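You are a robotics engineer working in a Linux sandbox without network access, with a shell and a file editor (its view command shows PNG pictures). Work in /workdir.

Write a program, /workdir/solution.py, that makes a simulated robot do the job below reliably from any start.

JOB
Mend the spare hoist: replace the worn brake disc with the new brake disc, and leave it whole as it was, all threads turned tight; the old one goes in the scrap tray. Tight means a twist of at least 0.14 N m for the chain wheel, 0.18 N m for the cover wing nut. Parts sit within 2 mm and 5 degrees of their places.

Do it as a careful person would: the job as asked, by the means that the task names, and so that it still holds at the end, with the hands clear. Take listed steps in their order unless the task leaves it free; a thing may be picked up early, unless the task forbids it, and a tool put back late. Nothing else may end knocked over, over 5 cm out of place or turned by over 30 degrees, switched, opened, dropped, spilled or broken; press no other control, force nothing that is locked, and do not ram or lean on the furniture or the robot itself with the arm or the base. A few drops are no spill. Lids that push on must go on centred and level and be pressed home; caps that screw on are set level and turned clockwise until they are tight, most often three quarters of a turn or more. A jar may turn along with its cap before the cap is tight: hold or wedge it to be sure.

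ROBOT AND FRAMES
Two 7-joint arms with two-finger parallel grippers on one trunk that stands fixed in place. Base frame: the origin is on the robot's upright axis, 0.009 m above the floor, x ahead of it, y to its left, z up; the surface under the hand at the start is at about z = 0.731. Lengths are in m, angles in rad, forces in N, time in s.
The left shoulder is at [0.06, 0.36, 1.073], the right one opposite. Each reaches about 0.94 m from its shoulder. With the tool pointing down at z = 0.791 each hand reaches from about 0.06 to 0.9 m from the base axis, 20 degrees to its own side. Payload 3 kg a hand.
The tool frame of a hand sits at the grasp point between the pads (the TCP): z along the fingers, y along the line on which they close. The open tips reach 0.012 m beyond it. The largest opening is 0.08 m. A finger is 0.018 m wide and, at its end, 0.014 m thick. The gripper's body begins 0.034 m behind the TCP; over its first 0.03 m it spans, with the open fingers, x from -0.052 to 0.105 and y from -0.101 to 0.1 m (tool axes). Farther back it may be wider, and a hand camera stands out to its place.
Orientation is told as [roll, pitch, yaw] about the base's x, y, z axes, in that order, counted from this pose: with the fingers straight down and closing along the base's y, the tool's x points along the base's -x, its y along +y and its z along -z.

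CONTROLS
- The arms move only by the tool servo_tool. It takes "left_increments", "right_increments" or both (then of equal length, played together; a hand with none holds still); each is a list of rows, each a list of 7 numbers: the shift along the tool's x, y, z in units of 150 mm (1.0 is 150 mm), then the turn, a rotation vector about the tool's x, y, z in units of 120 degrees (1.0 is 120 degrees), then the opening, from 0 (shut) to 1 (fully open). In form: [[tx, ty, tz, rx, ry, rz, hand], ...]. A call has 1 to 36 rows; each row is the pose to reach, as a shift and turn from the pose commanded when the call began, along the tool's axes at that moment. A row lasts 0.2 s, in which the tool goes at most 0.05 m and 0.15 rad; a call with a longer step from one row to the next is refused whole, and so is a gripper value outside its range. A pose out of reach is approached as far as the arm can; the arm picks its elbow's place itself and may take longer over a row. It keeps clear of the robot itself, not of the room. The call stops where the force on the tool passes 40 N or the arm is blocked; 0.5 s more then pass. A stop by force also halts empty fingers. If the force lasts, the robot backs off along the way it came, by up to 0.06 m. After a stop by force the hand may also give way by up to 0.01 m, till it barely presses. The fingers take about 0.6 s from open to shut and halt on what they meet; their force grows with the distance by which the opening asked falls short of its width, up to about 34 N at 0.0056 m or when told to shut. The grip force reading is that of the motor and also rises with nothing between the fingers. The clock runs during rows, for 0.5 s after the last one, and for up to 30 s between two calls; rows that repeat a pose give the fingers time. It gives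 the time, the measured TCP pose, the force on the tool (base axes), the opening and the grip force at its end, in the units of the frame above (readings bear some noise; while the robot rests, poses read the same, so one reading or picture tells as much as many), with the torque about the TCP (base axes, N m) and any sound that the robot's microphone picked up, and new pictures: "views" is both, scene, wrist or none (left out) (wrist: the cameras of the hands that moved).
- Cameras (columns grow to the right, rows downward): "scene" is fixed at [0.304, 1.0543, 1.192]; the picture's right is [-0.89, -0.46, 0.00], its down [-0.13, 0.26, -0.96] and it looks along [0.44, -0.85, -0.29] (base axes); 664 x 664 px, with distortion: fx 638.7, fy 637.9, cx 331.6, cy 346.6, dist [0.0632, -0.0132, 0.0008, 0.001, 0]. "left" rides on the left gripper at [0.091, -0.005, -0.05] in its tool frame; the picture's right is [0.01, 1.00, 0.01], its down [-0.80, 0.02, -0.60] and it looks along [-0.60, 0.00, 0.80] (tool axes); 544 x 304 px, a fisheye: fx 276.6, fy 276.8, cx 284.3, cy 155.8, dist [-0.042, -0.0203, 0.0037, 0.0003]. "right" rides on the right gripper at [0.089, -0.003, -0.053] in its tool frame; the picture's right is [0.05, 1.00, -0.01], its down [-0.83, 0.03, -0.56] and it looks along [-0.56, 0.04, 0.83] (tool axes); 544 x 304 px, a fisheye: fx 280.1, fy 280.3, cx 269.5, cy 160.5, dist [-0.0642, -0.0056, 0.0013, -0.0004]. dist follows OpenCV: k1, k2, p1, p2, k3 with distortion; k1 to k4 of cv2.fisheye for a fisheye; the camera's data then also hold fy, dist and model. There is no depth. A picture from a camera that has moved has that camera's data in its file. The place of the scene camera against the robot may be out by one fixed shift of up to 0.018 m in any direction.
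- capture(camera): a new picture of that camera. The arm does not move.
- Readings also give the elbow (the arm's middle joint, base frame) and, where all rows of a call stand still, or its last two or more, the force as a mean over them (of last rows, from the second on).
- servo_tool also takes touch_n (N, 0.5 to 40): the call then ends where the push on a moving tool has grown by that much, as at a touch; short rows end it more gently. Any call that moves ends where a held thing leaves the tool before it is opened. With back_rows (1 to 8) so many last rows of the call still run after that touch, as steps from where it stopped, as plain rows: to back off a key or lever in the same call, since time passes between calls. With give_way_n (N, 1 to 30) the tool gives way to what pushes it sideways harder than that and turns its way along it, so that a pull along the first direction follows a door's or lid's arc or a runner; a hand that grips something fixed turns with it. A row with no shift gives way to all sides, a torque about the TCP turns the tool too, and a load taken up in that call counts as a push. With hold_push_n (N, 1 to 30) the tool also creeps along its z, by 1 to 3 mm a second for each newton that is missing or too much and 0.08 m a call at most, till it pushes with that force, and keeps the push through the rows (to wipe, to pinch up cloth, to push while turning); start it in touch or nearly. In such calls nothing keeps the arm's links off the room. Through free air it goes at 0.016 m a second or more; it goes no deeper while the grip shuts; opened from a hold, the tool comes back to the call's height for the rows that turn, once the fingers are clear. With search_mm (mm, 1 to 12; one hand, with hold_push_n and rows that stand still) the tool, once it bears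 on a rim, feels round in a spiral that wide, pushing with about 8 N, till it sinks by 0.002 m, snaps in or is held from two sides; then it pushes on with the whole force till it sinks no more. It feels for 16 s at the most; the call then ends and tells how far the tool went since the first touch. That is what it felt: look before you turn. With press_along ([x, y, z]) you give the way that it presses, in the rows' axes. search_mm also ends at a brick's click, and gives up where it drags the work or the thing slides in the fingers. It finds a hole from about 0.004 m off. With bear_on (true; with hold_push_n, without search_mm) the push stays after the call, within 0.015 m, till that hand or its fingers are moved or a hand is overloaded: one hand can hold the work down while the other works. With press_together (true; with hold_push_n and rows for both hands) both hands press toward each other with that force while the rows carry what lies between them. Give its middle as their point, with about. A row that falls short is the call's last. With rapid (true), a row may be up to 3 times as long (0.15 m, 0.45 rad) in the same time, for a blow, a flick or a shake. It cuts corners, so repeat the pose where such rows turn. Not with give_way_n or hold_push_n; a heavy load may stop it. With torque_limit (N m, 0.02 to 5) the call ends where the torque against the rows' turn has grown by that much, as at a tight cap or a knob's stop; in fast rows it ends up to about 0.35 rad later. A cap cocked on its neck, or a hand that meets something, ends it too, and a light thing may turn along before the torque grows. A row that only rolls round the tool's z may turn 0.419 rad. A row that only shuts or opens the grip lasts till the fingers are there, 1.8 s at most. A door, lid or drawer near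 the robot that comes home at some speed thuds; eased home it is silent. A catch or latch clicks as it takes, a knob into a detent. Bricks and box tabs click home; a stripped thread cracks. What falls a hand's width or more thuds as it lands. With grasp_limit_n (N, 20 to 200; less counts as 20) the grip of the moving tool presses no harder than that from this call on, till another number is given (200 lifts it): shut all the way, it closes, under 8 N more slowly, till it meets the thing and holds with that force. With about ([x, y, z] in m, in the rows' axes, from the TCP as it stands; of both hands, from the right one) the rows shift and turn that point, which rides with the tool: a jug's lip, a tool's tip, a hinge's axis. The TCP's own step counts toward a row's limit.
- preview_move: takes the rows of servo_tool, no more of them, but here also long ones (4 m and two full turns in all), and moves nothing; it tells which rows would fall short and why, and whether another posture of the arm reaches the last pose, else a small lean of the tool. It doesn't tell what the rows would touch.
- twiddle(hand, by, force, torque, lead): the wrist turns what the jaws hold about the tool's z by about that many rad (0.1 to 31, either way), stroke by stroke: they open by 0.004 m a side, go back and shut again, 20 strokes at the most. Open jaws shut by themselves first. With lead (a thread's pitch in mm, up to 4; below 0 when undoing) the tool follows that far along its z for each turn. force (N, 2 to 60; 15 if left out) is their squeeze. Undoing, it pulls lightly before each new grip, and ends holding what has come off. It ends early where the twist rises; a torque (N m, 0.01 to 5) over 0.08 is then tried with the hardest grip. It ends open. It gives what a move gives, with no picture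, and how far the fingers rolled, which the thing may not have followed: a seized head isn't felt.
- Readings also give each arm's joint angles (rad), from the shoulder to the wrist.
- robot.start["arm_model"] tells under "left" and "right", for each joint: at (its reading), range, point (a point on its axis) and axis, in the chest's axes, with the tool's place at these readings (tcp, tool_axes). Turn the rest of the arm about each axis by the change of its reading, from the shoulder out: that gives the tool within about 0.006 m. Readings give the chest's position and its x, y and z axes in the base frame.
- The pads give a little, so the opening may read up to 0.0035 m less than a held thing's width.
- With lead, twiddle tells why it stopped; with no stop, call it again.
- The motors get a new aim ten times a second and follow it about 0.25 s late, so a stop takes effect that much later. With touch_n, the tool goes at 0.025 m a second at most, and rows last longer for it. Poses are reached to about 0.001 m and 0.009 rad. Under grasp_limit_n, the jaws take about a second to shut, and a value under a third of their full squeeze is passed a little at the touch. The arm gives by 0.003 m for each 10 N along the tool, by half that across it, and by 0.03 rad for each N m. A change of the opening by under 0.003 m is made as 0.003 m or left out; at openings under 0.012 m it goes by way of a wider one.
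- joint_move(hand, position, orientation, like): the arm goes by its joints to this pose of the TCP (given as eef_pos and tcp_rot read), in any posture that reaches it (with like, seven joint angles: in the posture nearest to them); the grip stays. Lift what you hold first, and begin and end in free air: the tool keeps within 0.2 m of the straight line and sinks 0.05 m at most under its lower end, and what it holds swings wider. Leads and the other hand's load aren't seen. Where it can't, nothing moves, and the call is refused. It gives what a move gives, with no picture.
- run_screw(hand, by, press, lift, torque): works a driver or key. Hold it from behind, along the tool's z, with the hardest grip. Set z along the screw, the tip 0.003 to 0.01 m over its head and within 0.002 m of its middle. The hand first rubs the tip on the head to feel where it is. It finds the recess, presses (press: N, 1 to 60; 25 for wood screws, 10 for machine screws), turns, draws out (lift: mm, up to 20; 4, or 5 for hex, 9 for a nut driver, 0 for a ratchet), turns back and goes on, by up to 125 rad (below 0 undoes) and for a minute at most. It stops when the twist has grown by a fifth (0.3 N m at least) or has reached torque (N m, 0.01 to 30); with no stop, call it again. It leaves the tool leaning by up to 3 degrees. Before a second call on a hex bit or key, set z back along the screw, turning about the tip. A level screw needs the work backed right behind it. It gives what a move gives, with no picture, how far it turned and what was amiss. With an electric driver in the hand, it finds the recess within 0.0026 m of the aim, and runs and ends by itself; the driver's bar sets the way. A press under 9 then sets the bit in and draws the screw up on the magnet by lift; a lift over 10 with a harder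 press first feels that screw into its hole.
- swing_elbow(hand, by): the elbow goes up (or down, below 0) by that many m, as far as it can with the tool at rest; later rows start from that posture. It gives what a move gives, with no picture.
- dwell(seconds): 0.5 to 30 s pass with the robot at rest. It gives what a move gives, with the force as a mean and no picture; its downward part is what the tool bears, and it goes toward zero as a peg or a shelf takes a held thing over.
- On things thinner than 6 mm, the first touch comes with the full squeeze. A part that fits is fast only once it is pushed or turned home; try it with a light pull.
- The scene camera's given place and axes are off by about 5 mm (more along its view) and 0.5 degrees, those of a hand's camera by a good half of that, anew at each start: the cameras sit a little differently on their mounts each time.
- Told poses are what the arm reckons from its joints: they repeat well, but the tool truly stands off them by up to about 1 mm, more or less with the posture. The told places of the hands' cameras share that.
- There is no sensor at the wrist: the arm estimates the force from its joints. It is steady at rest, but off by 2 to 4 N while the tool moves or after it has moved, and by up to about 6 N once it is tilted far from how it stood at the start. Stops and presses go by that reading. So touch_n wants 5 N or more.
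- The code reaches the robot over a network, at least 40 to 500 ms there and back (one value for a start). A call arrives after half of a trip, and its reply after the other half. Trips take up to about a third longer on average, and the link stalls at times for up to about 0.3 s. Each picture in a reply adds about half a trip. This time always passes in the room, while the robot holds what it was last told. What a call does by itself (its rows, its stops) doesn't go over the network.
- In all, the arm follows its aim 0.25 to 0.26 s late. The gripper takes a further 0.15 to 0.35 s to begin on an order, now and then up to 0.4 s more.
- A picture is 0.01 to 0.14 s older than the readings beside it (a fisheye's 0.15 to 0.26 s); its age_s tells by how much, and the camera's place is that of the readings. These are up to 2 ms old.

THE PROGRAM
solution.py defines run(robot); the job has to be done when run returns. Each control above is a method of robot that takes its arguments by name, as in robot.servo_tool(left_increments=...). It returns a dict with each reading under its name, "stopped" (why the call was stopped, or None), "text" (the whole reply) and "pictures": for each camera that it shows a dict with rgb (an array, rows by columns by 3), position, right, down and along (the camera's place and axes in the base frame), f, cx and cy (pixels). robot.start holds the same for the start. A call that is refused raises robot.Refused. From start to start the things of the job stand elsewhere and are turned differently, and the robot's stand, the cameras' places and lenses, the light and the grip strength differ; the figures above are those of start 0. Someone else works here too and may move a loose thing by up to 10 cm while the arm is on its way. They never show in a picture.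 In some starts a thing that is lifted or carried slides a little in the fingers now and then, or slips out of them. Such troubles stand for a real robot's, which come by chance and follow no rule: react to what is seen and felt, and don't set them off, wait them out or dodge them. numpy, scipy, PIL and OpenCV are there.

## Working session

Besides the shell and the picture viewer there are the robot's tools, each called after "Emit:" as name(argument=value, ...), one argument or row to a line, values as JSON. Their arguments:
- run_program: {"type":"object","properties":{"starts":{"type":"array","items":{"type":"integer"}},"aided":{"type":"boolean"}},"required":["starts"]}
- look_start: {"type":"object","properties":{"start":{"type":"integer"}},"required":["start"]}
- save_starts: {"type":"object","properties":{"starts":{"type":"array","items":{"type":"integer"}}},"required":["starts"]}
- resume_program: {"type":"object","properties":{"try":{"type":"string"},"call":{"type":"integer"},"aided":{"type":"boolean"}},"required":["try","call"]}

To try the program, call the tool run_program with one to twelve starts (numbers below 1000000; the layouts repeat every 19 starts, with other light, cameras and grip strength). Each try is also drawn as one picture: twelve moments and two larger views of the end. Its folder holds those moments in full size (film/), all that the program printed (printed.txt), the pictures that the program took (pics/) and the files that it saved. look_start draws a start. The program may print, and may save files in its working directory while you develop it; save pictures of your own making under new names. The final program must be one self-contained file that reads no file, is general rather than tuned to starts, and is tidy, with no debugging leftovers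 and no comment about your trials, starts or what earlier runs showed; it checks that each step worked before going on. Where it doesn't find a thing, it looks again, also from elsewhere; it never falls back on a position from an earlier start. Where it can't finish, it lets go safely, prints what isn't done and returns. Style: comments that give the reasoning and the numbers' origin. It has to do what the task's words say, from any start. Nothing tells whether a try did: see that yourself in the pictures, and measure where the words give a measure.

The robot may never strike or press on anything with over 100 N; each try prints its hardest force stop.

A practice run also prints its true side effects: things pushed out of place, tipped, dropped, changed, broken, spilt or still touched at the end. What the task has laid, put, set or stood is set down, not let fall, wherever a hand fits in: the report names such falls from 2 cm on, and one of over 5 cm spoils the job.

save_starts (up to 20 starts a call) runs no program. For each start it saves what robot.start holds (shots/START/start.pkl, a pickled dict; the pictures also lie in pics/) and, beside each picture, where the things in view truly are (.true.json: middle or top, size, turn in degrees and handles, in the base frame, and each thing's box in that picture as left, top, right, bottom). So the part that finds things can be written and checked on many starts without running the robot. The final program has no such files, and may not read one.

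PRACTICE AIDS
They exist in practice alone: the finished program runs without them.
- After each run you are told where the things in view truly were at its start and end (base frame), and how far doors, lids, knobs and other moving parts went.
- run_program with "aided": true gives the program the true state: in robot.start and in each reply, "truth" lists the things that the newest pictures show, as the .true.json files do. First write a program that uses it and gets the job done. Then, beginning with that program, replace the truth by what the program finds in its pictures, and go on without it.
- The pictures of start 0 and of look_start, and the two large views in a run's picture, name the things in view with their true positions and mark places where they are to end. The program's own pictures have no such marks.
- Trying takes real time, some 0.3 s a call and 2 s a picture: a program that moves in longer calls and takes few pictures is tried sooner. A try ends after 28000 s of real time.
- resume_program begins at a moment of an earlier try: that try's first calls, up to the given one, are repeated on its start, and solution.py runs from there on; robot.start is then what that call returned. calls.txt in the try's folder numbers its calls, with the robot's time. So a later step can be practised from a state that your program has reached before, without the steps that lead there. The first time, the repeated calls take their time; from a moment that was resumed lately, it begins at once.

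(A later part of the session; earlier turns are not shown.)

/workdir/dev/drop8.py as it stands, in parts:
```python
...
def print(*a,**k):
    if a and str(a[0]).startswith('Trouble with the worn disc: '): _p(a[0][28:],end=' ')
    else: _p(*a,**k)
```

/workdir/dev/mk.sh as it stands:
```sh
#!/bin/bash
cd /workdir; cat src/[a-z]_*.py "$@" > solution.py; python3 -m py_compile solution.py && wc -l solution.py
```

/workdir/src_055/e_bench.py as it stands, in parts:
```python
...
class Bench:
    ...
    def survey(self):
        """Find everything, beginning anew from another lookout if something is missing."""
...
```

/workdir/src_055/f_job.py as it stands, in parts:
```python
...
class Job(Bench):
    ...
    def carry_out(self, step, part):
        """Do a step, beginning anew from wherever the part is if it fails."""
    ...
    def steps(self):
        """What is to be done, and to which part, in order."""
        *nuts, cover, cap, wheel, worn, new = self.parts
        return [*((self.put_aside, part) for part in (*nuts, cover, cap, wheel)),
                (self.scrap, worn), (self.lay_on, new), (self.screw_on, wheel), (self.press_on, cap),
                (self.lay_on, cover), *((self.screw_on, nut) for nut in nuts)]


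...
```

Emit:
resume_program(
  try="055_start190",
  call=410,
)

```text
start 190: the program ran to its end; ended at 930 s after 0 calls; force stops 1, the hardest at 40 N; side effects: hoist chain wheel is still touched; picture: runs/059_start190/film.png
truly, at the start (base frame, m): bronze backing ring middle [0.732, 0.133, 0.819], turned -85.0 degrees; ratchet middle [0.732, 0.133, 0.826], turned -85.0 degrees; new brake disc middle [0.721, 0.386, 0.75], turned 64.0 degrees; hoist cover middle [0.732, 0.133, 0.868], turned -85.0 degrees; chain wheel middle [0.732, 0.133, 0.853], turned -85.0 degrees; cover wing nut middle [0.726, 0.195, 0.873], turned 176.0 degrees; cover wing nut middle [0.738, 0.071, 0.872], turned -91.0 degrees; worn brake disc middle [0.732, 0.133, 0.833], turned -85.0 degrees; hoist scrap top [0.646, -0.1, 0.735], turned -69.0 degrees; scrap tray middle [0.646, -0.1, 0.745], turned -69.0 degrees; disc rest middle [0.724, 0.385, 0.739], turned -105.0 degrees
truly, at the end (base frame, m): bronze backing ring middle [0.732, 0.133, 0.819], turned -85.0 degrees; ratchet middle [0.732, 0.133, 0.826], turned -84.0 degrees; new brake disc middle [0.731, 0.133, 0.833], turned 36.0 degrees; hoist cover middle [0.481, -0.118, 0.752], turned -84.0 degrees; chain wheel middle [0.732, 0.133, 0.853], turned 79.0 degrees; shaft cap middle [0.542, 0.243, 0.738], turned -84.0 degrees; cover wing nut middle [0.522, 0.022, 0.74], turned 21.0 degrees; cover wing nut middle [0.541, 0.333, 0.74], turned 20.0 degrees; worn brake disc middle [0.649, -0.099, 0.738], turned -96.0 degrees; hoist scrap top [0.646, -0.1, 0.735], turned -69.0 degrees; scrap tray middle [0.646, -0.1, 0.745], turned -69.0 degrees; disc rest middle [0.724, 0.385, 0.739], turned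 -105.0 degrees; hoist leaflet middle [0.958, 0.471, 0.87], turned -89.0 degrees
None ['clock: 930.3', 'left_eef_pos: [0.7311, 0.1328, 0.8754]', 'left_tcp_rot: [-0.002, 0.004, -1.505]', 'left_force: [-0.2, 0.7, 1.9]', 'left_ft_torque: [-0.04, 0.36, 0.19]', 'left_grip_width: 0.0346', 'left_finger_force: 42.1', "left joints allow a turn about the tool's z of: [2.967, -3.665]", 'stops so far: 1, the hardest at 40 N']
```

Emit:
resume_program(
  try="055_start190",
  call=427,
)

```text
start 190: the program ran to its end; ended at 952 s after 0 calls; force stops 0; side effects: none; picture: runs/060_start190/film.png
truly, at the start (base frame, m): bronze backing ring middle [0.732, 0.133, 0.819], turned -85.0 degrees; ratchet middle [0.732, 0.133, 0.826], turned -85.0 degrees; new brake disc middle [0.721, 0.386, 0.75], turned 64.0 degrees; hoist cover middle [0.732, 0.133, 0.868], turned -85.0 degrees; chain wheel middle [0.732, 0.133, 0.853], turned -85.0 degrees; cover wing nut middle [0.726, 0.195, 0.873], turned 176.0 degrees; cover wing nut middle [0.738, 0.071, 0.872], turned -91.0 degrees; worn brake disc middle [0.732, 0.133, 0.833], turned -85.0 degrees; hoist scrap top [0.646, -0.1, 0.735], turned -69.0 degrees; scrap tray middle [0.646, -0.1, 0.745], turned -69.0 degrees; disc rest middle [0.724, 0.385, 0.739], turned -105.0 degrees
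truly, at the end (base frame, m): bronze backing ring middle [0.732, 0.133, 0.819], turned -85.0 degrees; ratchet middle [0.732, 0.133, 0.826], turned -84.0 degrees; new brake disc middle [0.731, 0.133, 0.833], turned 36.0 degrees; hoist cover middle [0.481, -0.118, 0.752], turned -84.0 degrees; chain wheel middle [0.732, 0.133, 0.853], turned 69.0 degrees; shaft cap middle [0.542, 0.243, 0.738], turned -84.0 degrees; cover wing nut middle [0.522, 0.022, 0.74], turned 21.0 degrees; cover wing nut middle [0.541, 0.333, 0.74], turned 20.0 degrees; worn brake disc middle [0.649, -0.099, 0.738], turned -96.0 degrees; hoist scrap top [0.646, -0.1, 0.735], turned -69.0 degrees; scrap tray middle [0.646, -0.1, 0.745], turned -69.0 degrees; disc rest middle [0.724, 0.385, 0.739], turned -105.0 degrees; hoist leaflet middle [0.958, 0.471, 0.87], turned -89.0 degrees
None ['clock: 951.9', 'left_eef_pos: [0.7313, 0.1331, 0.8753]', 'left_tcp_rot: [-0.002, 0.004, -1.731]', 'left_force: [0.2, -2.0, 1.3]', 'left_mean force: [-0.23, -0.7, 1.21]', 'left_ft_torque: [0.21, 0.09, 0.03]', 'left_grip_width: 0.049', 'left_finger_force: 0.1', "left joints allow a turn about the tool's z of: [2.618, -3.84]", 'stops so far: 1, the hardest at 40 N']
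```

Emit:
resume_program(
  try="055_start190",
  call=447,
)

```text
start 190: the program ran to its end; ended at 997 s after 0 calls; force stops 0; side effects: hoist keeper is still touched; picture: runs/061_start190/film.png
truly, at the start (base frame, m): bronze backing ring middle [0.732, 0.133, 0.819], turned -85.0 degrees; ratchet middle [0.732, 0.133, 0.826], turned -85.0 degrees; new brake disc middle [0.721, 0.386, 0.75], turned 64.0 degrees; hoist cover middle [0.732, 0.133, 0.868], turned -85.0 degrees; chain wheel middle [0.732, 0.133, 0.853], turned -85.0 degrees; cover wing nut middle [0.726, 0.195, 0.873], turned 176.0 degrees; cover wing nut middle [0.738, 0.071, 0.872], turned -91.0 degrees; worn brake disc middle [0.732, 0.133, 0.833], turned -85.0 degrees; hoist scrap top [0.646, -0.1, 0.735], turned -69.0 degrees; scrap tray middle [0.646, -0.1, 0.745], turned -69.0 degrees; disc rest middle [0.724, 0.385, 0.739], turned -105.0 degrees
truly, at the end (base frame, m): bronze backing ring middle [0.732, 0.133, 0.819], turned -85.0 degrees; ratchet middle [0.732, 0.133, 0.826], turned -84.0 degrees; new brake disc middle [0.731, 0.133, 0.833], turned 36.0 degrees; hoist cover middle [0.481, -0.118, 0.752], turned -84.0 degrees; chain wheel middle [0.732, 0.133, 0.853], turned 69.0 degrees; shaft cap middle [0.543, 0.243, 0.942], turned -84.0 degrees; cover wing nut middle [0.522, 0.022, 0.74], turned 21.0 degrees; cover wing nut middle [0.541, 0.333, 0.74], turned 20.0 degrees; worn brake disc middle [0.649, -0.099, 0.738], turned -96.0 degrees; hoist scrap top [0.646, -0.1, 0.735], turned -69.0 degrees; disc rest middle [0.724, 0.385, 0.739], turned -105.0 degrees; scrap tray middle [0.646, -0.1, 0.745], turned -69.0 degrees
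None ['clock: 997.4', 'left_eef_pos: [0.5421, 0.2432, 0.9486]', 'left_tcp_rot: [-0.003, 0.0, -1.227]', 'left_force: [0.4, 0.3, 0.6]', 'left_mean force: [0.74, 0.17, 1.13]', 'left_ft_torque: [0.02, 0.16, 0.04]', 'left_grip_width: 0.0212', 'left_finger_force: 42.3', "left joints allow a turn about the tool's z of: [2.618, -2.967]", 'stops so far: 1, the hardest at 40 N']
```

Emit:
resume_program(
  try="055_start190",
  call=478,
)

```text
start 190: the program ran to its end; ended at 1076 s after 0 calls; force stops 0; side effects: none; picture: runs/062_start190/film.png
truly, at the start (base frame, m): bronze backing ring middle [0.732, 0.133, 0.819], turned -85.0 degrees; ratchet middle [0.732, 0.133, 0.826], turned -85.0 degrees; new brake disc middle [0.721, 0.386, 0.75], turned 64.0 degrees; hoist cover middle [0.732, 0.133, 0.868], turned -85.0 degrees; chain wheel middle [0.732, 0.133, 0.853], turned -85.0 degrees; cover wing nut middle [0.726, 0.195, 0.873], turned 176.0 degrees; cover wing nut middle [0.738, 0.071, 0.872], turned -91.0 degrees; worn brake disc middle [0.732, 0.133, 0.833], turned -85.0 degrees; hoist scrap top [0.646, -0.1, 0.735], turned -69.0 degrees; scrap tray middle [0.646, -0.1, 0.745], turned -69.0 degrees; disc rest middle [0.724, 0.385, 0.739], turned -105.0 degrees
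truly, at the end (base frame, m): bronze backing ring middle [0.732, 0.133, 0.819], turned -85.0 degrees; ratchet middle [0.732, 0.133, 0.826], turned -84.0 degrees; new brake disc middle [0.731, 0.133, 0.833], turned 36.0 degrees; hoist cover middle [0.481, -0.118, 0.752], turned -84.0 degrees; chain wheel middle [0.732, 0.133, 0.853], turned 69.0 degrees; shaft cap middle [0.533, 0.291, 0.738], turned 156.0 degrees; cover wing nut middle [0.522, 0.022, 0.74], turned 21.0 degrees; cover wing nut middle [0.541, 0.333, 0.74], turned 20.0 degrees; worn brake disc middle [0.649, -0.099, 0.738], turned -96.0 degrees; hoist scrap top [0.646, -0.1, 0.735], turned -69.0 degrees; scrap tray middle [0.646, -0.1, 0.745], turned -69.0 degrees; disc rest middle [0.724, 0.385, 0.739], turned -105.0 degrees; hoist leaflet middle [0.958, 0.471, 0.87], turned -89.0 degrees
stopped in row 6 (left hand): the force on the tool changed by as much as was asked; the commanded pose now lies on the row's line, as far along as the tool got ['clock: 1076.0', 'left_eef_pos: [0.7312, 0.1321, 0.8916]', 'left_tcp_rot: [0.002, 0.005, -1.201]', 'left_force: [0.4, -1.2, 2.3]', 'left_ft_torque: [0.13, 0.2, 0.11]', 'left_grip_width: 0.0', 'left_finger_force: 32.6', "left joints allow a turn about the tool's z of: [3.142, -3.316]", 'stops so far: 1, the hardest at 40 N', "stopped in row 6 (left hand): the force on the tool changed by as much as was asked; the commanded pose now lies on the row's line, as far along as the tool got"]
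```

```bash
cd /workdir && cat > solution.py <<'EOF'
def run(robot):
    print([l for l in robot.start["text"].split("\n") if not l.startswith(("left_","chest","right_elbow","right_joint","truth"))])
    t=robot.capture(camera="right").get("truth") or []
    t=t["things"] if isinstance(t,dict) else t
    print([o for o in t if o["name"] in ("worn brake disc","scrap tray")])
EOF
grep -h "scrap/set_down" runs/056_start190/log.txt runs/049_start167/log.txt | cut -c1-330
```

```text
775 R scrap/set_down/travel p=[0.6504, -0.0999, 0.9487] r=[-0.003, 0.382, 3.035] F=[-0.1, 0.9, -1.3] Tz=0.07 w=0.0518/42 j=[0.2, 0.3, -0.6, 0.5, -2.1]   [('worn', 0.647, -0.1, 0.929, -96.0, 11)]
783 R scrap/set_down/travel/creep p=[0.6515, -0.0998, 0.7744] r=[-0.003, 0.382, 3.035] F=[0.6, 0.2, -2.2] Tz=0.27 w=0.0518/41 j=[0.3, 0.0, -0.9, 0.2, -1.8]   [('worn', 0.649, -0.099, 0.755, -96.0, 11)]
788 R scrap/set_down/touch p=[0.652, -0.1003, 0.7545] r=[0.003, 0.387, 3.037] F=[0.3, 0.0, -0.9] Tz=0.14 w=0.0518/42 j=[0.4, -0.0, -0.9, 0.2, -1.8] TOUCH  [('worn', 0.649, -0.1, 0.735, -96.0, 10)]
790 R scrap/set_down/touch p=[0.652, -0.0996, 0.7501] r=[0.003, 0.387, 3.037] F=[1.0, -0.7, -1.0] Tz=0.14 w=0.0518/42 j=[0.4, -0.0, -1.0, 0.2, -1.8] TOUCH  [('worn', 0.649, -0.099, 0.735, -96.0, 1)]
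792 R scrap/set_down/touch p=[0.6515, -0.0996, 0.7501] r=[0.003, 0.387, 3.037] F=[1.1, -0.5, -0.7] Tz=0.13 w=0.0518/42 j=[0.4, -0.0, -1.0, 0.2, -1.8] TOUCH  [('worn', 0.648, -0.099, 0.735, -96.0, 0)]
793 R scrap/set_down/let_go/open_to p=[0.6515, -0.0997, 0.7501] r=[0.003, 0.387, 3.037] F=[1.2, -0.5, -1.1] Tz=0.12 w=0.0587/0 j=[0.4, -0.0, -1.0, 0.2, -1.8]   
795 R scrap/set_down p=[0.6512, -0.0998, 0.7995] r=[0.003, 0.387, 3.037] F=[1.5, -0.7, -1.4] Tz=0.11 w=0.0587/0 j=[0.3, 0.1, -0.9, 0.3, -1.8]   
682 R scrap/set_down/travel p=[0.825, -0.3473, 0.964] r=[0.002, 0.384, 2.635] F=[-1.2, 3.2, -0.6] Tz=-0.18 w=0.0547/37 j=[-0.1, 0.2, -0.5, 0.7, -2.3]   
690 R scrap/set_down/travel/creep p=[0.8244, -0.3477, 0.7818] r=[0.002, 0.384, 2.635] F=[-1.4, 3.3, 0.1] Tz=-0.02 w=0.0547/37 j=[-0.0, 0.0, -0.5, 0.4, -2.2]   
696 R scrap/set_down/touch p=[0.8243, -0.3473, 0.7572] r=[0.002, 0.384, 2.635] F=[-0.8, 1.9, 1.3] Tz=-0.03 w=0.0547/37 j=[-0.0, 0.0, -0.5, 0.4, -2.2] TOUCH  
697 R scrap/set_down/touch p=[0.8248, -0.3485, 0.7568] r=[0.0, 0.384, 2.635] F=[-0.7, 2.7, 2.0] Tz=0.00 w=0.0547/37 j=[-0.0, 0.0, -0.5, 0.4, -2.2] the force on the tool passed its limit at 40 N (the readings  
698 R scrap/set_down/let_go/open_to p=[0.8248, -0.3484, 0.7568] r=[0.002, 0.384, 2.635] F=[-1.0, 2.7, 1.6] Tz=0.02 w=0.0616/0 j=[-0.0, 0.0, -0.5, 0.4, -2.2]   
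700 R scrap/set_down p=[0.8251, -0.3481, 0.8068] r=[0.002, 0.384, 2.635] F=[-2.0, 2.6, -0.7] Tz=-0.18 w=0.0616/0 j=[-0.0, 0.1, -0.5, 0.5, -2.2]   
```

Emit:
resume_program(
  try="055_start190",
  call=341,
  aided=true,
)

```text
start 190: the program ran to its end; ended at 749 s after 1 calls; force stops 1, the hardest at 40 N; side effects: hoist disc worn is still touched; hoist scrap is still touched; picture: runs/063_start190/film.png
truly, at the start (base frame, m): bronze backing ring middle [0.732, 0.133, 0.819], turned -85.0 degrees; ratchet middle [0.732, 0.133, 0.826], turned -85.0 degrees; new brake disc middle [0.721, 0.386, 0.75], turned 64.0 degrees; hoist cover middle [0.732, 0.133, 0.868], turned -85.0 degrees; chain wheel middle [0.732, 0.133, 0.853], turned -85.0 degrees; cover wing nut middle [0.726, 0.195, 0.873], turned 176.0 degrees; cover wing nut middle [0.738, 0.071, 0.872], turned -91.0 degrees; worn brake disc middle [0.732, 0.133, 0.833], turned -85.0 degrees; hoist scrap top [0.646, -0.1, 0.735], turned -69.0 degrees; scrap tray middle [0.646, -0.1, 0.745], turned -69.0 degrees; disc rest middle [0.724, 0.385, 0.739], turned -105.0 degrees
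truly, at the end (base frame, m): bronze backing ring middle [0.732, 0.133, 0.819], turned -85.0 degrees; ratchet middle [0.732, 0.133, 0.826], turned -84.0 degrees; new brake disc middle [0.721, 0.386, 0.75], turned 64.0 degrees; hoist cover middle [0.481, -0.118, 0.752], turned -84.0 degrees; chain wheel middle [0.542, 0.133, 0.748], turned 7.0 degrees; shaft cap middle [0.542, 0.243, 0.738], turned -84.0 degrees; cover wing nut middle [0.522, 0.022, 0.74], turned 21.0 degrees; cover wing nut middle [0.541, 0.333, 0.74], turned 20.0 degrees; worn brake disc middle [0.649, -0.099, 0.738], turned -96.0 degrees; hoist scrap top [0.646, -0.1, 0.735], turned -69.0 degrees; scrap tray middle [0.646, -0.1, 0.745], turned -69.0 degrees
['clock: 748.7', 'right_eef_pos: [0.6506, -0.0995, 0.7498]', 'right_tcp_rot: [-0.002, 0.382, 3.035]', 'right_force: [1.1, -0.5, -0.9]', 'right_ft_torque: [-0.06, -0.13, 0.02]', 'right_grip_width: 0.0518', 'right_finger_force: 42.0', "right joints allow a turn about the tool's z of: [5.411, -2.094]", 'stops so far: 1, the hardest at 40 N', "stopped in row 4 (right hand): the force on the tool changed by as much as was asked; the commanded pose now lies on the row's line, as far along as the tool got"]
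[{'name': 'worn brake disc', 'centre': [0.649, -0.099, 0.738], 'size': [0.053, 0.053, 0.006], 'yaw': -96.0, 'tilt': 1, 'foot_top_z': [0.735, 0.742]}, {'name': 'scrap tray', 'centre': [0.646, -0.1, 0.745], 'size': [0.137, 0.104, 0.029], 'yaw': -69.0, 'tilt': 0, 'foot_top_z': [0.731, 0.76]}]
```

```bash
cd /workdir && wc -l runs/057_start190/calls.txt && cat > solution.py <<'EOF'
def run(robot):
    print([l for l in robot.start["text"].split("\n") if not l.startswith(("right_","chest","left_elbow","left_joint","truth"))])
EOF
```

```text
497 runs/057_start190/calls.txt
```

Emit:
resume_program(
  try="057_start190",
  call=427,
  aided=true,
)

```text
start 190: the program ran to its end; ended at 952 s after 0 calls; force stops 0; side effects: none; picture: runs/064_start190/film.png
truly, at the start (base frame, m): bronze backing ring middle [0.732, 0.133, 0.819], turned -85.0 degrees; ratchet middle [0.732, 0.133, 0.826], turned -85.0 degrees; new brake disc middle [0.721, 0.386, 0.75], turned 64.0 degrees; hoist cover middle [0.732, 0.133, 0.868], turned -85.0 degrees; chain wheel middle [0.732, 0.133, 0.853], turned -85.0 degrees; cover wing nut middle [0.726, 0.195, 0.873], turned 176.0 degrees; cover wing nut middle [0.738, 0.071, 0.872], turned -91.0 degrees; worn brake disc middle [0.732, 0.133, 0.833], turned -85.0 degrees; hoist scrap top [0.646, -0.1, 0.735], turned -69.0 degrees; scrap tray middle [0.646, -0.1, 0.745], turned -69.0 degrees; disc rest middle [0.724, 0.385, 0.739], turned -105.0 degrees
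truly, at the end (base frame, m): bronze backing ring middle [0.732, 0.133, 0.819], turned -85.0 degrees; ratchet middle [0.732, 0.133, 0.826], turned -84.0 degrees; new brake disc middle [0.731, 0.133, 0.833], turned 36.0 degrees; hoist cover middle [0.481, -0.118, 0.752], turned -84.0 degrees; chain wheel middle [0.732, 0.133, 0.853], turned 69.0 degrees; shaft cap middle [0.542, 0.243, 0.738], turned -84.0 degrees; cover wing nut middle [0.522, 0.022, 0.74], turned 21.0 degrees; cover wing nut middle [0.541, 0.333, 0.74], turned 20.0 degrees; worn brake disc middle [0.649, -0.099, 0.738], turned -96.0 degrees; hoist scrap top [0.646, -0.1, 0.735], turned -69.0 degrees; scrap tray middle [0.646, -0.1, 0.745], turned -69.0 degrees; disc rest middle [0.724, 0.385, 0.739], turned -105.0 degrees; hoist leaflet middle [0.958, 0.471, 0.87], turned -89.0 degrees
['clock: 951.9', 'left_eef_pos: [0.7313, 0.1331, 0.8753]', 'left_tcp_rot: [-0.002, 0.004, -1.731]', 'left_force: [0.2, -2.0, 1.3]', 'left_mean force: [-0.23, -0.7, 1.21]', 'left_ft_torque: [0.21, 0.09, 0.03]', 'left_grip_width: 0.049', 'left_finger_force: 0.1', "left joints allow a turn about the tool's z of: [2.618, -3.84]", 'stops so far: 1, the hardest at 40 N']
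```

Emit:
resume_program(
  try="055_start190",
  call=497,
  aided=true,
)

```text
start 190: the program ran to its end; ended at 1108 s after 0 calls; force stops 2, the hardest at 126 N; side effects: hoist cover is still touched; picture: runs/065_start190/film.png
truly, at the start (base frame, m): bronze backing ring middle [0.732, 0.133, 0.819], turned -85.0 degrees; ratchet middle [0.732, 0.133, 0.826], turned -85.0 degrees; new brake disc middle [0.721, 0.386, 0.75], turned 64.0 degrees; hoist cover middle [0.732, 0.133, 0.868], turned -85.0 degrees; chain wheel middle [0.732, 0.133, 0.853], turned -85.0 degrees; cover wing nut middle [0.726, 0.195, 0.873], turned 176.0 degrees; cover wing nut middle [0.738, 0.071, 0.872], turned -91.0 degrees; worn brake disc middle [0.732, 0.133, 0.833], turned -85.0 degrees; hoist scrap top [0.646, -0.1, 0.735], turned -69.0 degrees; scrap tray middle [0.646, -0.1, 0.745], turned -69.0 degrees; disc rest middle [0.724, 0.385, 0.739], turned -105.0 degrees
truly, at the end (base frame, m): bronze backing ring middle [0.731, 0.133, 0.819], turned -84.0 degrees; ratchet middle [0.732, 0.133, 0.826], turned -84.0 degrees; new brake disc middle [0.732, 0.133, 0.833], turned 50.0 degrees; hoist cover middle [0.481, -0.118, 0.752], turned -84.0 degrees; chain wheel middle [0.732, 0.133, 0.853], turned 69.0 degrees; shaft cap middle [0.732, 0.133, 0.877], turned -75.0 degrees; cover wing nut middle [0.522, 0.022, 0.74], turned 21.0 degrees; cover wing nut middle [0.541, 0.333, 0.74], turned 20.0 degrees; worn brake disc middle [0.649, -0.099, 0.738], turned -96.0 degrees; hoist scrap top [0.646, -0.1, 0.735], turned -69.0 degrees; scrap tray middle [0.646, -0.1, 0.745], turned -69.0 degrees
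['clock: 1108.3', 'left_eef_pos: [0.4799, -0.1181, 0.7735]', 'left_tcp_rot: [0.004, 0.002, 0.096]', 'left_force: [-0.5, -1.7, 1.5]', 'left_ft_torque: [0.23, 0.02, 0.09]', 'left_grip_width: 0.0533', 'left_finger_force: 0.0', "left joints allow a turn about the tool's z of: [5.236, -1.745]", 'stops so far: 2, the hardest at 126 N']
```

```bash
cd /workdir; for d in runs/052_start17[3-6] runs/056_start190; do echo $d; grep "press_on" $d/log.txt | grep -v -E "limber|look|travel" | cut -c1-260 | sed 's/ r=\[[^]]*\]//; s/ j=\[[^]]*\]//' | tail -14 | cut -c1-170; done | head -50
```

```text
runs/052_start173
991 L press_on/slip_on/touch p=[0.7038, 0.06, 0.8865] F=[0.8, -0.1, 0.1] Tz=0.04 w=0.0211/36 TOUCH  
993 L press_on/slip_on/touch p=[0.7038, 0.06, 0.8865] F=[0.7, -0.4, 0.8] Tz=0.03 w=0.0211/36 TOUCH  
994 L press_on/let_go/open_to p=[0.7038, 0.06, 0.8864] F=[0.8, -0.4, 0.2] Tz=0.03 w=0.035/0   
996 L press_on p=[0.7038, 0.0597, 0.9114] F=[-0.9, -1.3, 1.1] Tz=0.00 w=0.035/0   
1001 L press_on/feel_top/touch p=[0.7042, 0.0597, 0.8988] F=[0.1, -2.2, 2.1] Tz=-0.03 w=0.0/28 TOUCH  
1002 L press_on/feel_top/touch p=[0.7042, 0.0597, 0.8988] F=[-0.2, -1.9, 1.9] Tz=-0.02 w=0.0/28 TOUCH  
1003 L press_on p=[0.7042, 0.0597, 0.8986] F=[-1.9, -1.1, 6.3] Tz=-0.03 w=0.0/28   
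1005 L press_on p=[0.7043, 0.0597, 0.8985] F=[-3.9, -0.1, 11.6] Tz=-0.03 w=0.0/28   
1006 L press_on p=[0.7043, 0.0597, 0.8984] F=[-6.2, 1.0, 16.7] Tz=-0.04 w=0.0/28   
1007 L press_on p=[0.7041, 0.0598, 0.8972] F=[-7.6, 3.0, 20.8] Tz=-0.03 w=0.0/28  ['heard: snap'] 
1009 L press_on p=[0.7036, 0.0601, 0.9089] F=[-2.3, -1.9, 1.4] Tz=-0.08 w=0.0/28   
1014 L press_on/check_seat/feel_top/touch p=[0.704, 0.0599, 0.8975] F=[-1.1, -3.9, 0.8] Tz=0.00 w=0.0/28 TOUCH  
1015 L press_on/check_seat/feel_top/touch p=[0.704, 0.0599, 0.8975] F=[-1.1, -4.0, 0.8] Tz=0.00 w=0.0/28 TOUCH  
1017 L press_on/check_seat p=[0.7035, 0.0598, 0.949] F=[0.2, -1.0, 0.9] Tz=-0.03 w=0.0/28   
runs/052_start174
984 R press_on/slip_on/touch p=[0.7265, -0.0952, 0.8979] F=[-1.6, 1.0, 0.0] Tz=-0.01 w=0.0211/34 TOUCH  
989 R press_on/slip_on/find_hole p=[0.726, -0.0955, 0.8962] F=[0.3, 1.2, 2.0] Tz=-0.04 w=0.0211/34 it sank and bears again, or is held from two sides; the comm ['went: [-
990 R press_on/let_go/open_to p=[0.726, -0.0955, 0.8962] F=[0.5, 1.3, 1.0] Tz=-0.04 w=0.035/0   
992 R press_on p=[0.7261, -0.0955, 0.9207] F=[-0.7, -0.2, -0.2] Tz=-0.18 w=0.035/0   
996 R press_on/feel_top/touch p=[0.7266, -0.0944, 0.9079] F=[-0.3, 0.3, 1.1] Tz=0.14 w=0.0/27 TOUCH  
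998 R press_on/feel_top/touch p=[0.7268, -0.0942, 0.9079] F=[0.1, 0.7, 1.2] Tz=0.06 w=0.0/27 TOUCH  
999 R press_on p=[0.7265, -0.0941, 0.9078] F=[0.5, 0.7, 4.6] Tz=0.06 w=0.0/26   
1000 R press_on p=[0.7271, -0.0941, 0.9076] F=[-1.0, -0.2, 9.9] Tz=0.15 w=0.0/27   
1002 R press_on p=[0.7273, -0.094, 0.9074] F=[-2.9, -1.1, 14.7] Tz=0.15 w=0.0/27   
1003 R press_on p=[0.727, -0.0941, 0.9065] F=[-4.9, -2.2, 17.6] Tz=0.12 w=0.0/26  ['heard: snap'] 
1004 R press_on p=[0.7263, -0.0945, 0.9179] F=[0.2, 1.0, -0.4] Tz=-0.07 w=0.0/27   
1009 R press_on/check_seat/feel_top/touch p=[0.7264, -0.0944, 0.9064] F=[0.3, 1.6, -0.4] Tz=0.20 w=0.0/26 TOUCH  
1010 R press_on/check_seat/feel_top/touch p=[0.7264, -0.0944, 0.9064] F=[0.2, 1.4, -0.2] Tz=0.09 w=0.0/26 TOUCH  
1012 R press_on/check_seat p=[0.7263, -0.0942, 0.9593] F=[0.4, 1.8, -0.6] Tz=0.00 w=0.0/27   
runs/052_start175
1140 L press_on/slip_on/touch p=[0.7609, 0.0419, 0.8924] F=[0.1, -0.2, 0.6] Tz=0.17 w=0.0212/31 TOUCH  
1142 L press_on/slip_on/touch p=[0.761, 0.042, 0.8924] F=[0.2, -0.1, 0.7] Tz=0.11 w=0.0212/31 TOUCH  
1143 L press_on/let_go/open_to p=[0.761, 0.042, 0.8924] F=[0.0, -0.1, 0.0] Tz=0.11 w=0.0352/0   
1145 L press_on p=[0.761, 0.042, 0.9174] F=[-0.6, 0.3, -0.3] Tz=0.01 w=0.0352/0   
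1150 L press_on/feel_top/touch p=[0.7613, 0.0418, 0.9049] F=[0.3, -0.2, 1.1] Tz=0.10 w=0.0/22 TOUCH  
1152 L press_on/feel_top/touch p=[0.7613, 0.0418, 0.9048] F=[0.0, 0.0, 1.0] Tz=0.04 w=0.0/23 TOUCH  
1154 L press_on p=[0.7615, 0.0418, 0.9047] F=[0.8, 0.6, 4.6] Tz=0.04 w=0.0/23   
1155 L press_on p=[0.7614, 0.0417, 0.9046] F=[-0.9, 1.4, 9.1] Tz=0.04 w=0.0/23   
1157 L press_on p=[0.7616, 0.0418, 0.9045] F=[-2.3, 2.4, 13.8] Tz=0.02 w=0.0/23   
1158 L press_on p=[0.7615, 0.0423, 0.9035] F=[-5.0, 3.6, 17.8] Tz=0.11 w=0.0/23  ['heard: snap'] 
1160 L press_on p=[0.7611, 0.0419, 0.9148] F=[0.2, 0.2, 0.0] Tz=0.17 w=0.0/22   
1165 L press_on/check_seat/feel_top/touch p=[0.7609, 0.0423, 0.9035] F=[-0.5, -0.6, 0.5] Tz=0.07 w=0.0/23 TOUCH  
1167 L press_on/check_seat/feel_top/touch p=[0.7604, 0.0423, 0.9035] F=[-0.7, -0.5, 0.0] Tz=-0.07 w=0.0/22 TOUCH  
1169 L press_on/check_seat p=[0.7603, 0.0421, 0.9557] F=[-0.7, -0.6, -0.6] Tz=-0.01 w=0.0/23   
runs/052_start176
1106 R press_on/slip_on/touch p=[0.7468, -0.0757, 0.9018] F=[1.6, 0.0, 1.1] Tz=0.16 w=0.0211/39 TOUCH  
1108 R press_on/slip_on/find_hole p=[0.7464, -0.0756, 0.8949] F=[0.4, -0.8, 2.1] Tz=0.16 w=0.0211/39 it sank and bears again, or is held from two sides; the comm ['went: 
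1110 R press_on/let_go/open_to p=[0.7465, -0.0756, 0.8949] F=[1.0, -0.6, 1.1] Tz=0.16 w=0.0349/0   
1112 R press_on p=[0.7467, -0.076, 0.9201] F=[0.8, -0.7, 0.1] Tz=-0.03 w=0.0349/0   
```

```bash
cd /workdir && for d in runs/05[6-9]_start190 runs/06*_start190; do echo $d $(stat -c %y $d/film.png | cut -c12-19) $(ls $d/film | tr '\n' ' ' | cut -c1-60); done; grep -E "press_on|screw_on/check" runs/056_start190/log.txt | grep -E "'new'|'ring'" | sed 's/ p=.*\[(/ [(/' | cut -c1-220 | head -20
```

```text
runs/056_start190 00:00:00 00_0s.png 01_56s.png 02_94s.png 03_167s.png 04_272s.png 05_3
runs/057_start190 00:00:00 00_0s.png 01_44s.png 02_83s.png 03_120s.png 04_191s.png 05_2
runs/058_start190 00:00:00 00_0s.png 01_29s.png 02_56s.png 03_95s.png 04_120s.png 05_16
runs/059_start190 00:00:00 00_696s.png 01_740s.png 02_740s.png 03_780s.png 04_780s.png
runs/060_start190 00:00:00 00_929s.png 01_929s.png 02_929s.png 03_929s.png 04_929s.png
runs/061_start190 00:00:00 00_951s.png 01_951s.png 02_951s.png 03_951s.png 04_951s.png
runs/062_start190 00:00:00 00_993s.png 01_993s.png 02_993s.png 03_1047s.png 04_1047s.pn
runs/063_start190 00:00:00 00_696s.png 01_696s.png 02_696s.png 03_740s.png 04_740s.png
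runs/064_start190 00:00:00 00_951s.png 01_951s.png 02_951s.png 03_951s.png 04_951s.png
runs/065_start190 00:00:00 00_0s.png 01_44s.png 02_83s.png 03_120s.png 04_191s.png 05_2
```

Emit:
resume_program(
  try="055_start190",
  call=482,
)

```text
start 190: the program ran to its end; ended at 1081 s after 0 calls; force stops 0; side effects: none; picture: runs/066_start190/film.png
truly, at the start (base frame, m): bronze backing ring middle [0.732, 0.133, 0.819], turned -85.0 degrees; ratchet middle [0.732, 0.133, 0.826], turned -85.0 degrees; new brake disc middle [0.721, 0.386, 0.75], turned 64.0 degrees; hoist cover middle [0.732, 0.133, 0.868], turned -85.0 degrees; chain wheel middle [0.732, 0.133, 0.853], turned -85.0 degrees; cover wing nut middle [0.726, 0.195, 0.873], turned 176.0 degrees; cover wing nut middle [0.738, 0.071, 0.872], turned -91.0 degrees; worn brake disc middle [0.732, 0.133, 0.833], turned -85.0 degrees; hoist scrap top [0.646, -0.1, 0.735], turned -69.0 degrees; scrap tray middle [0.646, -0.1, 0.745], turned -69.0 degrees; disc rest middle [0.724, 0.385, 0.739], turned -105.0 degrees
truly, at the end (base frame, m): bronze backing ring middle [0.732, 0.133, 0.819], turned -85.0 degrees; ratchet middle [0.732, 0.133, 0.826], turned -84.0 degrees; new brake disc middle [0.731, 0.133, 0.833], turned 36.0 degrees; hoist cover middle [0.481, -0.118, 0.752], turned -84.0 degrees; chain wheel middle [0.732, 0.133, 0.853], turned 69.0 degrees; shaft cap middle [0.533, 0.291, 0.738], turned 156.0 degrees; cover wing nut middle [0.522, 0.022, 0.74], turned 21.0 degrees; cover wing nut middle [0.541, 0.333, 0.74], turned 20.0 degrees; worn brake disc middle [0.649, -0.099, 0.738], turned -96.0 degrees; hoist scrap top [0.646, -0.1, 0.735], turned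 -69.0 degrees; scrap tray middle [0.646, -0.1, 0.745], turned -69.0 degrees; disc rest middle [0.724, 0.385, 0.739], turned -105.0 degrees; hoist leaflet middle [0.958, 0.471, 0.87], turned -89.0 degrees
['clock: 1081.0', 'left_eef_pos: [0.7312, 0.1321, 0.8916]', 'left_tcp_rot: [0.005, 0.002, -1.201]', 'left_force: [-8.6, 2.2, 23.2]', 'left_mean force: [-8.83, 2.29, 23.12]', 'left_ft_torque: [0.17, 0.36, 0.1]', 'left_grip_width: 0.0', 'left_finger_force: 32.9', "left joints allow a turn about the tool's z of: [3.142, -3.316]", 'stops so far: 1, the hardest at 40 N']
```

```bash
cd /workdir && cat > dev/capcycle.py <<'EOF'


# cap off and on, over and over
def run(robot):
    job=Job(robot); job.survey()
    rng=np.random.default_rng(int(job.dome[0]*1e7))
    for s in job.steps()[:3]: job.carry_out(*s)
    cap=job.parts[3]; limber=job.limber_up; n=0
    try:
        for n in range(40):
            job.limber_up=limber if n%10==0 else (lambda arm: None)
            cap.place=cap.seat+np.r_[rng.normal(0,0.0006,2),0]
            job.carry_out(job.press_on,cap)
    except Trouble as t: _p('TROUBLE',t)
    _p('cycles',n+1,'troubles',len(_T))
_p=print; _T=[]
def print(*a,**k):
    if a and str(a[0]).startswith('Trouble with'): _T.append(a[0])
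    else: _p(*a,**k)
EOF
dev/mk.sh dev/log2.py dev/capcycle.py
```

```text
1314 solution.py
```

Emit:
run_program(
  starts=[190,0,19,38,3,8,11,14],
  aided=true,
)

```text
start 190: the program ran to its end; ended at 2380 s after 1202 calls; force stops 0; side effects: none; picture: runs/067_start190/film.png
truly, at the start (base frame, m): bronze backing ring middle [0.732, 0.133, 0.819], turned -85.0 degrees; ratchet middle [0.732, 0.133, 0.826], turned -85.0 degrees; new brake disc middle [0.721, 0.386, 0.75], turned 64.0 degrees; hoist cover middle [0.732, 0.133, 0.868], turned -85.0 degrees; chain wheel middle [0.732, 0.133, 0.853], turned -85.0 degrees; cover wing nut middle [0.726, 0.195, 0.873], turned 176.0 degrees; cover wing nut middle [0.738, 0.071, 0.872], turned -91.0 degrees; worn brake disc middle [0.732, 0.133, 0.833], turned -85.0 degrees; hoist scrap top [0.646, -0.1, 0.735], turned -69.0 degrees; scrap tray middle [0.646, -0.1, 0.745], turned -69.0 degrees; disc rest middle [0.724, 0.385, 0.739], turned -105.0 degrees
truly, at the end (base frame, m): bronze backing ring middle [0.732, 0.133, 0.819], turned -85.0 degrees; ratchet middle [0.732, 0.133, 0.826], turned -85.0 degrees; new brake disc middle [0.721, 0.386, 0.75], turned 64.0 degrees; hoist cover middle [0.483, -0.119, 0.752], turned -85.0 degrees; chain wheel middle [0.732, 0.133, 0.853], turned -85.0 degrees; shaft cap middle [0.732, 0.133, 0.877], turned -91.0 degrees; cover wing nut middle [0.522, 0.023, 0.74], turned 27.0 degrees; cover wing nut middle [0.541, 0.332, 0.74], turned 21.0 degrees; worn brake disc middle [0.732, 0.133, 0.833], turned -85.0 degrees; hoist scrap top [0.646, -0.1, 0.735], turned -69.0 degrees; scrap tray middle [0.646, -0.1, 0.745], turned -69.0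 degrees; disc rest middle [0.724, 0.385, 0.739], turned -105.0 degrees; hoist leaflet middle [0.958, 0.471, 0.87], turned -89.0 degrees
cycles 40 troubles 0

start 0: the program ran to its end; ended at 2349 s after 1162 calls; force stops 0; side effects: none; picture: runs/067_start0/film.png
truly, at the start (base frame, m): bronze backing ring middle [0.732, 0.133, 0.819], turned -85.0 degrees; ratchet middle [0.732, 0.133, 0.826], turned -85.0 degrees; new brake disc middle [0.721, 0.386, 0.75], turned 64.0 degrees; hoist cover middle [0.732, 0.133, 0.868], turned -85.0 degrees; chain wheel middle [0.732, 0.133, 0.853], turned -85.0 degrees; cover wing nut middle [0.726, 0.195, 0.873], turned 176.0 degrees; cover wing nut middle [0.738, 0.071, 0.872], turned -91.0 degrees; worn brake disc middle [0.732, 0.133, 0.833], turned -85.0 degrees; hoist scrap top [0.646, -0.1, 0.735], turned -69.0 degrees; scrap tray middle [0.646, -0.1, 0.745], turned -69.0 degrees
truly, at the end (base frame, m): bronze backing ring middle [0.732, 0.133, 0.819], turned -85.0 degrees; ratchet middle [0.732, 0.133, 0.826], turned -85.0 degrees; new brake disc middle [0.721, 0.386, 0.75], turned 64.0 degrees; hoist cover middle [0.462, -0.117, 0.752], turned -84.0 degrees; chain wheel middle [0.732, 0.133, 0.853], turned -85.0 degrees; shaft cap middle [0.732, 0.133, 0.877], turned -94.0 degrees; cover wing nut middle [0.512, 0.023, 0.74], turned 22.0 degrees; cover wing nut middle [0.542, 0.333, 0.74], turned 19.0 degrees; worn brake disc middle [0.732, 0.133, 0.833], turned -85.0 degrees; hoist scrap top [0.646, -0.1, 0.735], turned -69.0 degrees; scrap tray middle [0.646, -0.1, 0.745], turned -69.0 degrees; disc rest middle [0.724, 0.385, 0.739], turned -105.0 degrees; hoist leaflet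 middle [0.958, 0.471, 0.87], turned -89.0 degrees
cycles 40 troubles 0

start 19: the program ran to its end; ended at 2465 s after 1220 calls; force stops 0; side effects: none; picture: runs/067_start19/film.png
truly, at the start (base frame, m): bronze backing ring middle [0.732, 0.133, 0.819], turned -85.0 degrees; ratchet middle [0.732, 0.133, 0.826], turned -85.0 degrees; new brake disc middle [0.721, 0.385, 0.75], turned 64.0 degrees; hoist cover middle [0.732, 0.133, 0.868], turned -85.0 degrees; chain wheel middle [0.732, 0.133, 0.853], turned -85.0 degrees; cover wing nut middle [0.726, 0.195, 0.873], turned 176.0 degrees; cover wing nut middle [0.738, 0.071, 0.872], turned -91.0 degrees; hoist scrap top [0.646, -0.1, 0.735], turned -69.0 degrees; scrap tray middle [0.646, -0.1, 0.745], turned -69.0 degrees; disc rest middle [0.724, 0.385, 0.739], turned -105.0 degrees
truly, at the end (base frame, m): bronze backing ring middle [0.732, 0.133, 0.819], turned -85.0 degrees; ratchet middle [0.732, 0.133, 0.826], turned -85.0 degrees; new brake disc middle [0.721, 0.385, 0.75], turned 64.0 degrees; hoist cover middle [0.472, -0.118, 0.752], turned 18.0 degrees; chain wheel middle [0.732, 0.133, 0.853], turned -85.0 degrees; shaft cap middle [0.732, 0.133, 0.877], turned -94.0 degrees; cover wing nut middle [0.523, 0.023, 0.74], turned 21.0 degrees; cover wing nut middle [0.542, 0.333, 0.74], turned 21.0 degrees; worn brake disc middle [0.732, 0.133, 0.833], turned -85.0 degrees; hoist scrap top [0.646, -0.1, 0.735], turned -69.0 degrees; scrap tray middle [0.646, -0.1, 0.745], turned -69.0 degrees; disc rest middle [0.724, 0.385, 0.739], turned -105.0 degrees; hoist leaflet middle [0.958, 0.471, 0.87], turned -89.0 degrees
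cycles 40 troubles 2

start 38: the program ran to its end; ended at 2942 s after 1223 calls; force stops 0; side effects: none; picture: runs/067_start38/film.png
truly, at the start (base frame, m): bronze backing ring middle [0.732, 0.133, 0.819], turned -85.0 degrees; ratchet middle [0.732, 0.133, 0.826], turned -85.0 degrees; new brake disc middle [0.721, 0.385, 0.75], turned 64.0 degrees; hoist cover middle [0.732, 0.133, 0.868], turned -85.0 degrees; chain wheel middle [0.732, 0.133, 0.853], turned -85.0 degrees; cover wing nut middle [0.726, 0.195, 0.873], turned 176.0 degrees; cover wing nut middle [0.738, 0.071, 0.872], turned -91.0 degrees; worn brake disc middle [0.732, 0.133, 0.833], turned -85.0 degrees; hoist scrap top [0.646, -0.1, 0.735], turned -69.0 degrees; disc rest middle [0.724, 0.385, 0.739], turned -105.0 degrees; scrap tray middle [0.646, -0.1, 0.745], turned -69.0 degrees
truly, at the end (base frame, m): bronze backing ring middle [0.732, 0.133, 0.819], turned -85.0 degrees; ratchet middle [0.732, 0.133, 0.826], turned -85.0 degrees; new brake disc middle [0.721, 0.385, 0.75], turned 64.0 degrees; hoist cover middle [0.473, -0.118, 0.752], turned -81.0 degrees; chain wheel middle [0.732, 0.133, 0.853], turned -85.0 degrees; shaft cap middle [0.732, 0.133, 0.877], turned -93.0 degrees; cover wing nut middle [0.522, 0.023, 0.74], turned 21.0 degrees; cover wing nut middle [0.542, 0.332, 0.74], turned 18.0 degrees; worn brake disc middle [0.732, 0.133, 0.833], turned -85.0 degrees; hoist scrap top [0.646, -0.1, 0.735], turned -69.0 degrees; scrap tray middle [0.646, -0.1, 0.745], turned -69.0 degrees; disc rest middle [0.724, 0.385, 0.739], turned -105.0 degrees; hoist leaflet middle [0.958, 0.471, 0.87], turned -89.0 degrees
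cycles 40 troubles 0

start 3: the program ran to its end; ended at 2431 s after 1196 calls; force stops 0; side effects: none; picture: runs/067_start3/film.png
truly, at the start (base frame, m): bronze backing ring middle [0.727, -0.095, 0.829], turned -94.0 degrees; ratchet middle [0.727, -0.095, 0.836], turned -94.0 degrees; new brake disc middle [0.703, 0.089, 0.761], turned 80.0 degrees; hoist cover middle [0.727, -0.095, 0.877], turned -94.0 degrees; chain wheel middle [0.727, -0.095, 0.863], turned -94.0 degrees; cover wing nut middle [0.731, -0.034, 0.883], turned 132.0 degrees; cover wing nut middle [0.722, -0.157, 0.881], turned -94.0 degrees; worn brake disc middle [0.727, -0.095, 0.843], turned -94.0 degrees; hoist scrap top [0.85, -0.327, 0.747], turned -98.0 degrees; disc rest middle [0.703, 0.089, 0.751], turned -100.0 degrees
truly, at the end (base frame, m): bronze backing ring middle [0.727, -0.095, 0.829], turned -94.0 degrees; ratchet middle [0.727, -0.095, 0.836], turned -94.0 degrees; new brake disc middle [0.703, 0.089, 0.761], turned 80.0 degrees; hoist cover middle [0.497, 0.155, 0.764], turned -94.0 degrees; chain wheel middle [0.727, -0.095, 0.863], turned -94.0 degrees; shaft cap middle [0.727, -0.095, 0.887], turned -88.0 degrees; cover wing nut middle [0.536, -0.205, 0.752], turned -23.0 degrees; cover wing nut middle [0.537, -0.295, 0.752], turned -24.0 degrees; worn brake disc middle [0.727, -0.095, 0.843], turned -94.0 degrees; hoist scrap top [0.85, -0.327, 0.747], turned -98.0 degrees; disc rest middle [0.703, 0.089, 0.751], turned -100.0 degrees; scrap tray middle [0.85, -0.327, 0.757], turned -98.0 degrees; hoist leaflet middle [1.035, 0.21, 0.885], turned -111.0 degrees
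cycles 40 troubles 0

start 8: the program ran to its end; ended at 2602 s after 1186 calls; force stops 0; side effects: none; picture: runs/067_start8/film.png
truly, at the start (base frame, m): bronze backing ring middle [0.704, 0.124, 0.821], turned -88.0 degrees; ratchet middle [0.704, 0.124, 0.828], turned -88.0 degrees; new brake disc middle [0.543, 0.299, 0.753], turned 75.0 degrees; hoist cover middle [0.704, 0.124, 0.869], turned -88.0 degrees; chain wheel middle [0.704, 0.124, 0.855], turned -88.0 degrees; cover wing nut middle [0.702, 0.186, 0.873], turned -88.0 degrees; cover wing nut middle [0.706, 0.062, 0.873], turned -88.0 degrees; worn brake disc middle [0.704, 0.124, 0.835], turned -88.0 degrees; hoist scrap top [0.588, -0.172, 0.737], turned -87.0 degrees; scrap tray middle [0.588, -0.172, 0.746], turned -87.0 degrees; disc rest middle [0.542, 0.298, 0.742], turned -85.0 degrees
truly, at the end (base frame, m): bronze backing ring middle [0.704, 0.124, 0.821], turned -88.0 degrees; ratchet middle [0.704, 0.124, 0.828], turned -88.0 degrees; new brake disc middle [0.543, 0.299, 0.753], turned 75.0 degrees; hoist cover middle [0.424, -0.096, 0.755], turned -88.0 degrees; chain wheel middle [0.704, 0.124, 0.855], turned -88.0 degrees; shaft cap middle [0.704, 0.124, 0.879], turned -91.0 degrees; cover wing nut middle [0.424, 0.053, 0.743], turned -160.0 degrees; cover wing nut middle [0.414, 0.174, 0.743], turned -159.0 degrees; worn brake disc middle [0.704, 0.124, 0.835], turned -88.0 degrees; hoist scrap top [0.588, -0.172, 0.737], turned -87.0 degrees; disc rest middle [0.542, 0.298, 0.742], turned -85.0 degrees; scrap tray middle [0.588, -0.172, 0.746], turned -87.0 degrees; hoist leaflet middle [1.047, 0.351, 0.876], turned -87.0 degrees
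cycles 40 troubles 0

start 11: the program ran to its end; ended at 2309 s after 1163 calls; force stops 0; side effects: none; picture: runs/067_start11/film.png
truly, at the start (base frame, m): bronze backing ring middle [0.653, -0.028, 0.831], turned -92.0 degrees; ratchet middle [0.653, -0.028, 0.838], turned -92.0 degrees; new brake disc middle [0.609, 0.228, 0.763], turned 86.0 degrees; hoist cover middle [0.653, -0.028, 0.88], turned -92.0 degrees; chain wheel middle [0.653, -0.028, 0.865], turned -92.0 degrees; cover wing nut middle [0.655, 0.034, 0.884], turned 16.0 degrees; cover wing nut middle [0.651, -0.09, 0.885], turned -84.0 degrees; worn brake disc middle [0.653, -0.028, 0.846], turned -92.0 degrees; hoist scrap top [0.562, -0.351, 0.747], turned -128.0 degrees; scrap tray middle [0.562, -0.351, 0.757], turned -128.0 degrees; disc rest middle [0.612, 0.227, 0.752], turned -94.0 degrees
truly, at the end (base frame, m): bronze backing ring middle [0.653, -0.028, 0.831], turned -92.0 degrees; ratchet middle [0.653, -0.028, 0.838], turned -92.0 degrees; new brake disc middle [0.609, 0.228, 0.763], turned 86.0 degrees; hoist cover middle [0.405, -0.268, 0.765], turned -93.0 degrees; chain wheel middle [0.653, -0.028, 0.865], turned -92.0 degrees; shaft cap middle [0.653, -0.028, 0.889], turned -87.0 degrees; cover wing nut middle [0.464, -0.138, 0.753], turned -157.0 degrees; cover wing nut middle [0.373, -0.097, 0.753], turned -20.0 degrees; worn brake disc middle [0.653, -0.028, 0.846], turned -92.0 degrees; hoist scrap top [0.562, -0.351, 0.747], turned -128.0 degrees; disc rest middle [0.612, 0.227, 0.752], turned -94.0 degrees; scrap tray middle [0.562, -0.351, 0.757], turned -128.0 degrees; hoist leaflet middle [1.01, 0.133, 0.875], turned -92.0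 degrees
cycles 40 troubles 0

start 14: the program ran to its end; ended at 2811 s after 1164 calls; force stops 0; side effects: none; picture: runs/067_start14/film.png
truly, at the start (base frame, m): bronze backing ring middle [0.728, 0.088, 0.839], turned -97.0 degrees; ratchet middle [0.728, 0.088, 0.847], turned -97.0 degrees; new brake disc middle [0.798, 0.233, 0.767], turned -127.0 degrees; hoist cover middle [0.728, 0.088, 0.891], turned -97.0 degrees; chain wheel middle [0.728, 0.088, 0.875], turned -97.0 degrees; cover wing nut middle [0.735, 0.154, 0.895], turned -133.0 degrees; cover wing nut middle [0.72, 0.023, 0.897], turned -38.0 degrees; worn brake disc middle [0.728, 0.088, 0.854], turned -97.0 degrees; hoist scrap top [0.757, -0.297, 0.751], turned -143.0 degrees; disc rest middle [0.803, 0.235, 0.755], turned -106.0 degrees
truly, at the end (base frame, m): bronze backing ring middle [0.728, 0.088, 0.839], turned -97.0 degrees; ratchet middle [0.728, 0.088, 0.847], turned -97.0 degrees; new brake disc middle [0.798, 0.233, 0.767], turned -127.0 degrees; hoist cover middle [0.539, 0.338, 0.769], turned -97.0 degrees; chain wheel middle [0.728, 0.088, 0.875], turned -97.0 degrees; shaft cap middle [0.728, 0.088, 0.9], turned -94.0 degrees; cover wing nut middle [0.538, -0.022, 0.757], turned -160.0 degrees; cover wing nut middle [0.537, -0.112, 0.757], turned -161.0 degrees; worn brake disc middle [0.728, 0.088, 0.854], turned -97.0 degrees; hoist scrap top [0.757, -0.297, 0.751], turned -143.0 degrees; disc rest middle [0.803, 0.235, 0.755], turned -106.0 degrees; hoist leaflet middle [1.055, 0.21, 0.877], turned -96.0 degrees; scrap tray middle [0.757, -0.297, 0.761], turned -143.0 degrees
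cycles 40 troubles 0
```

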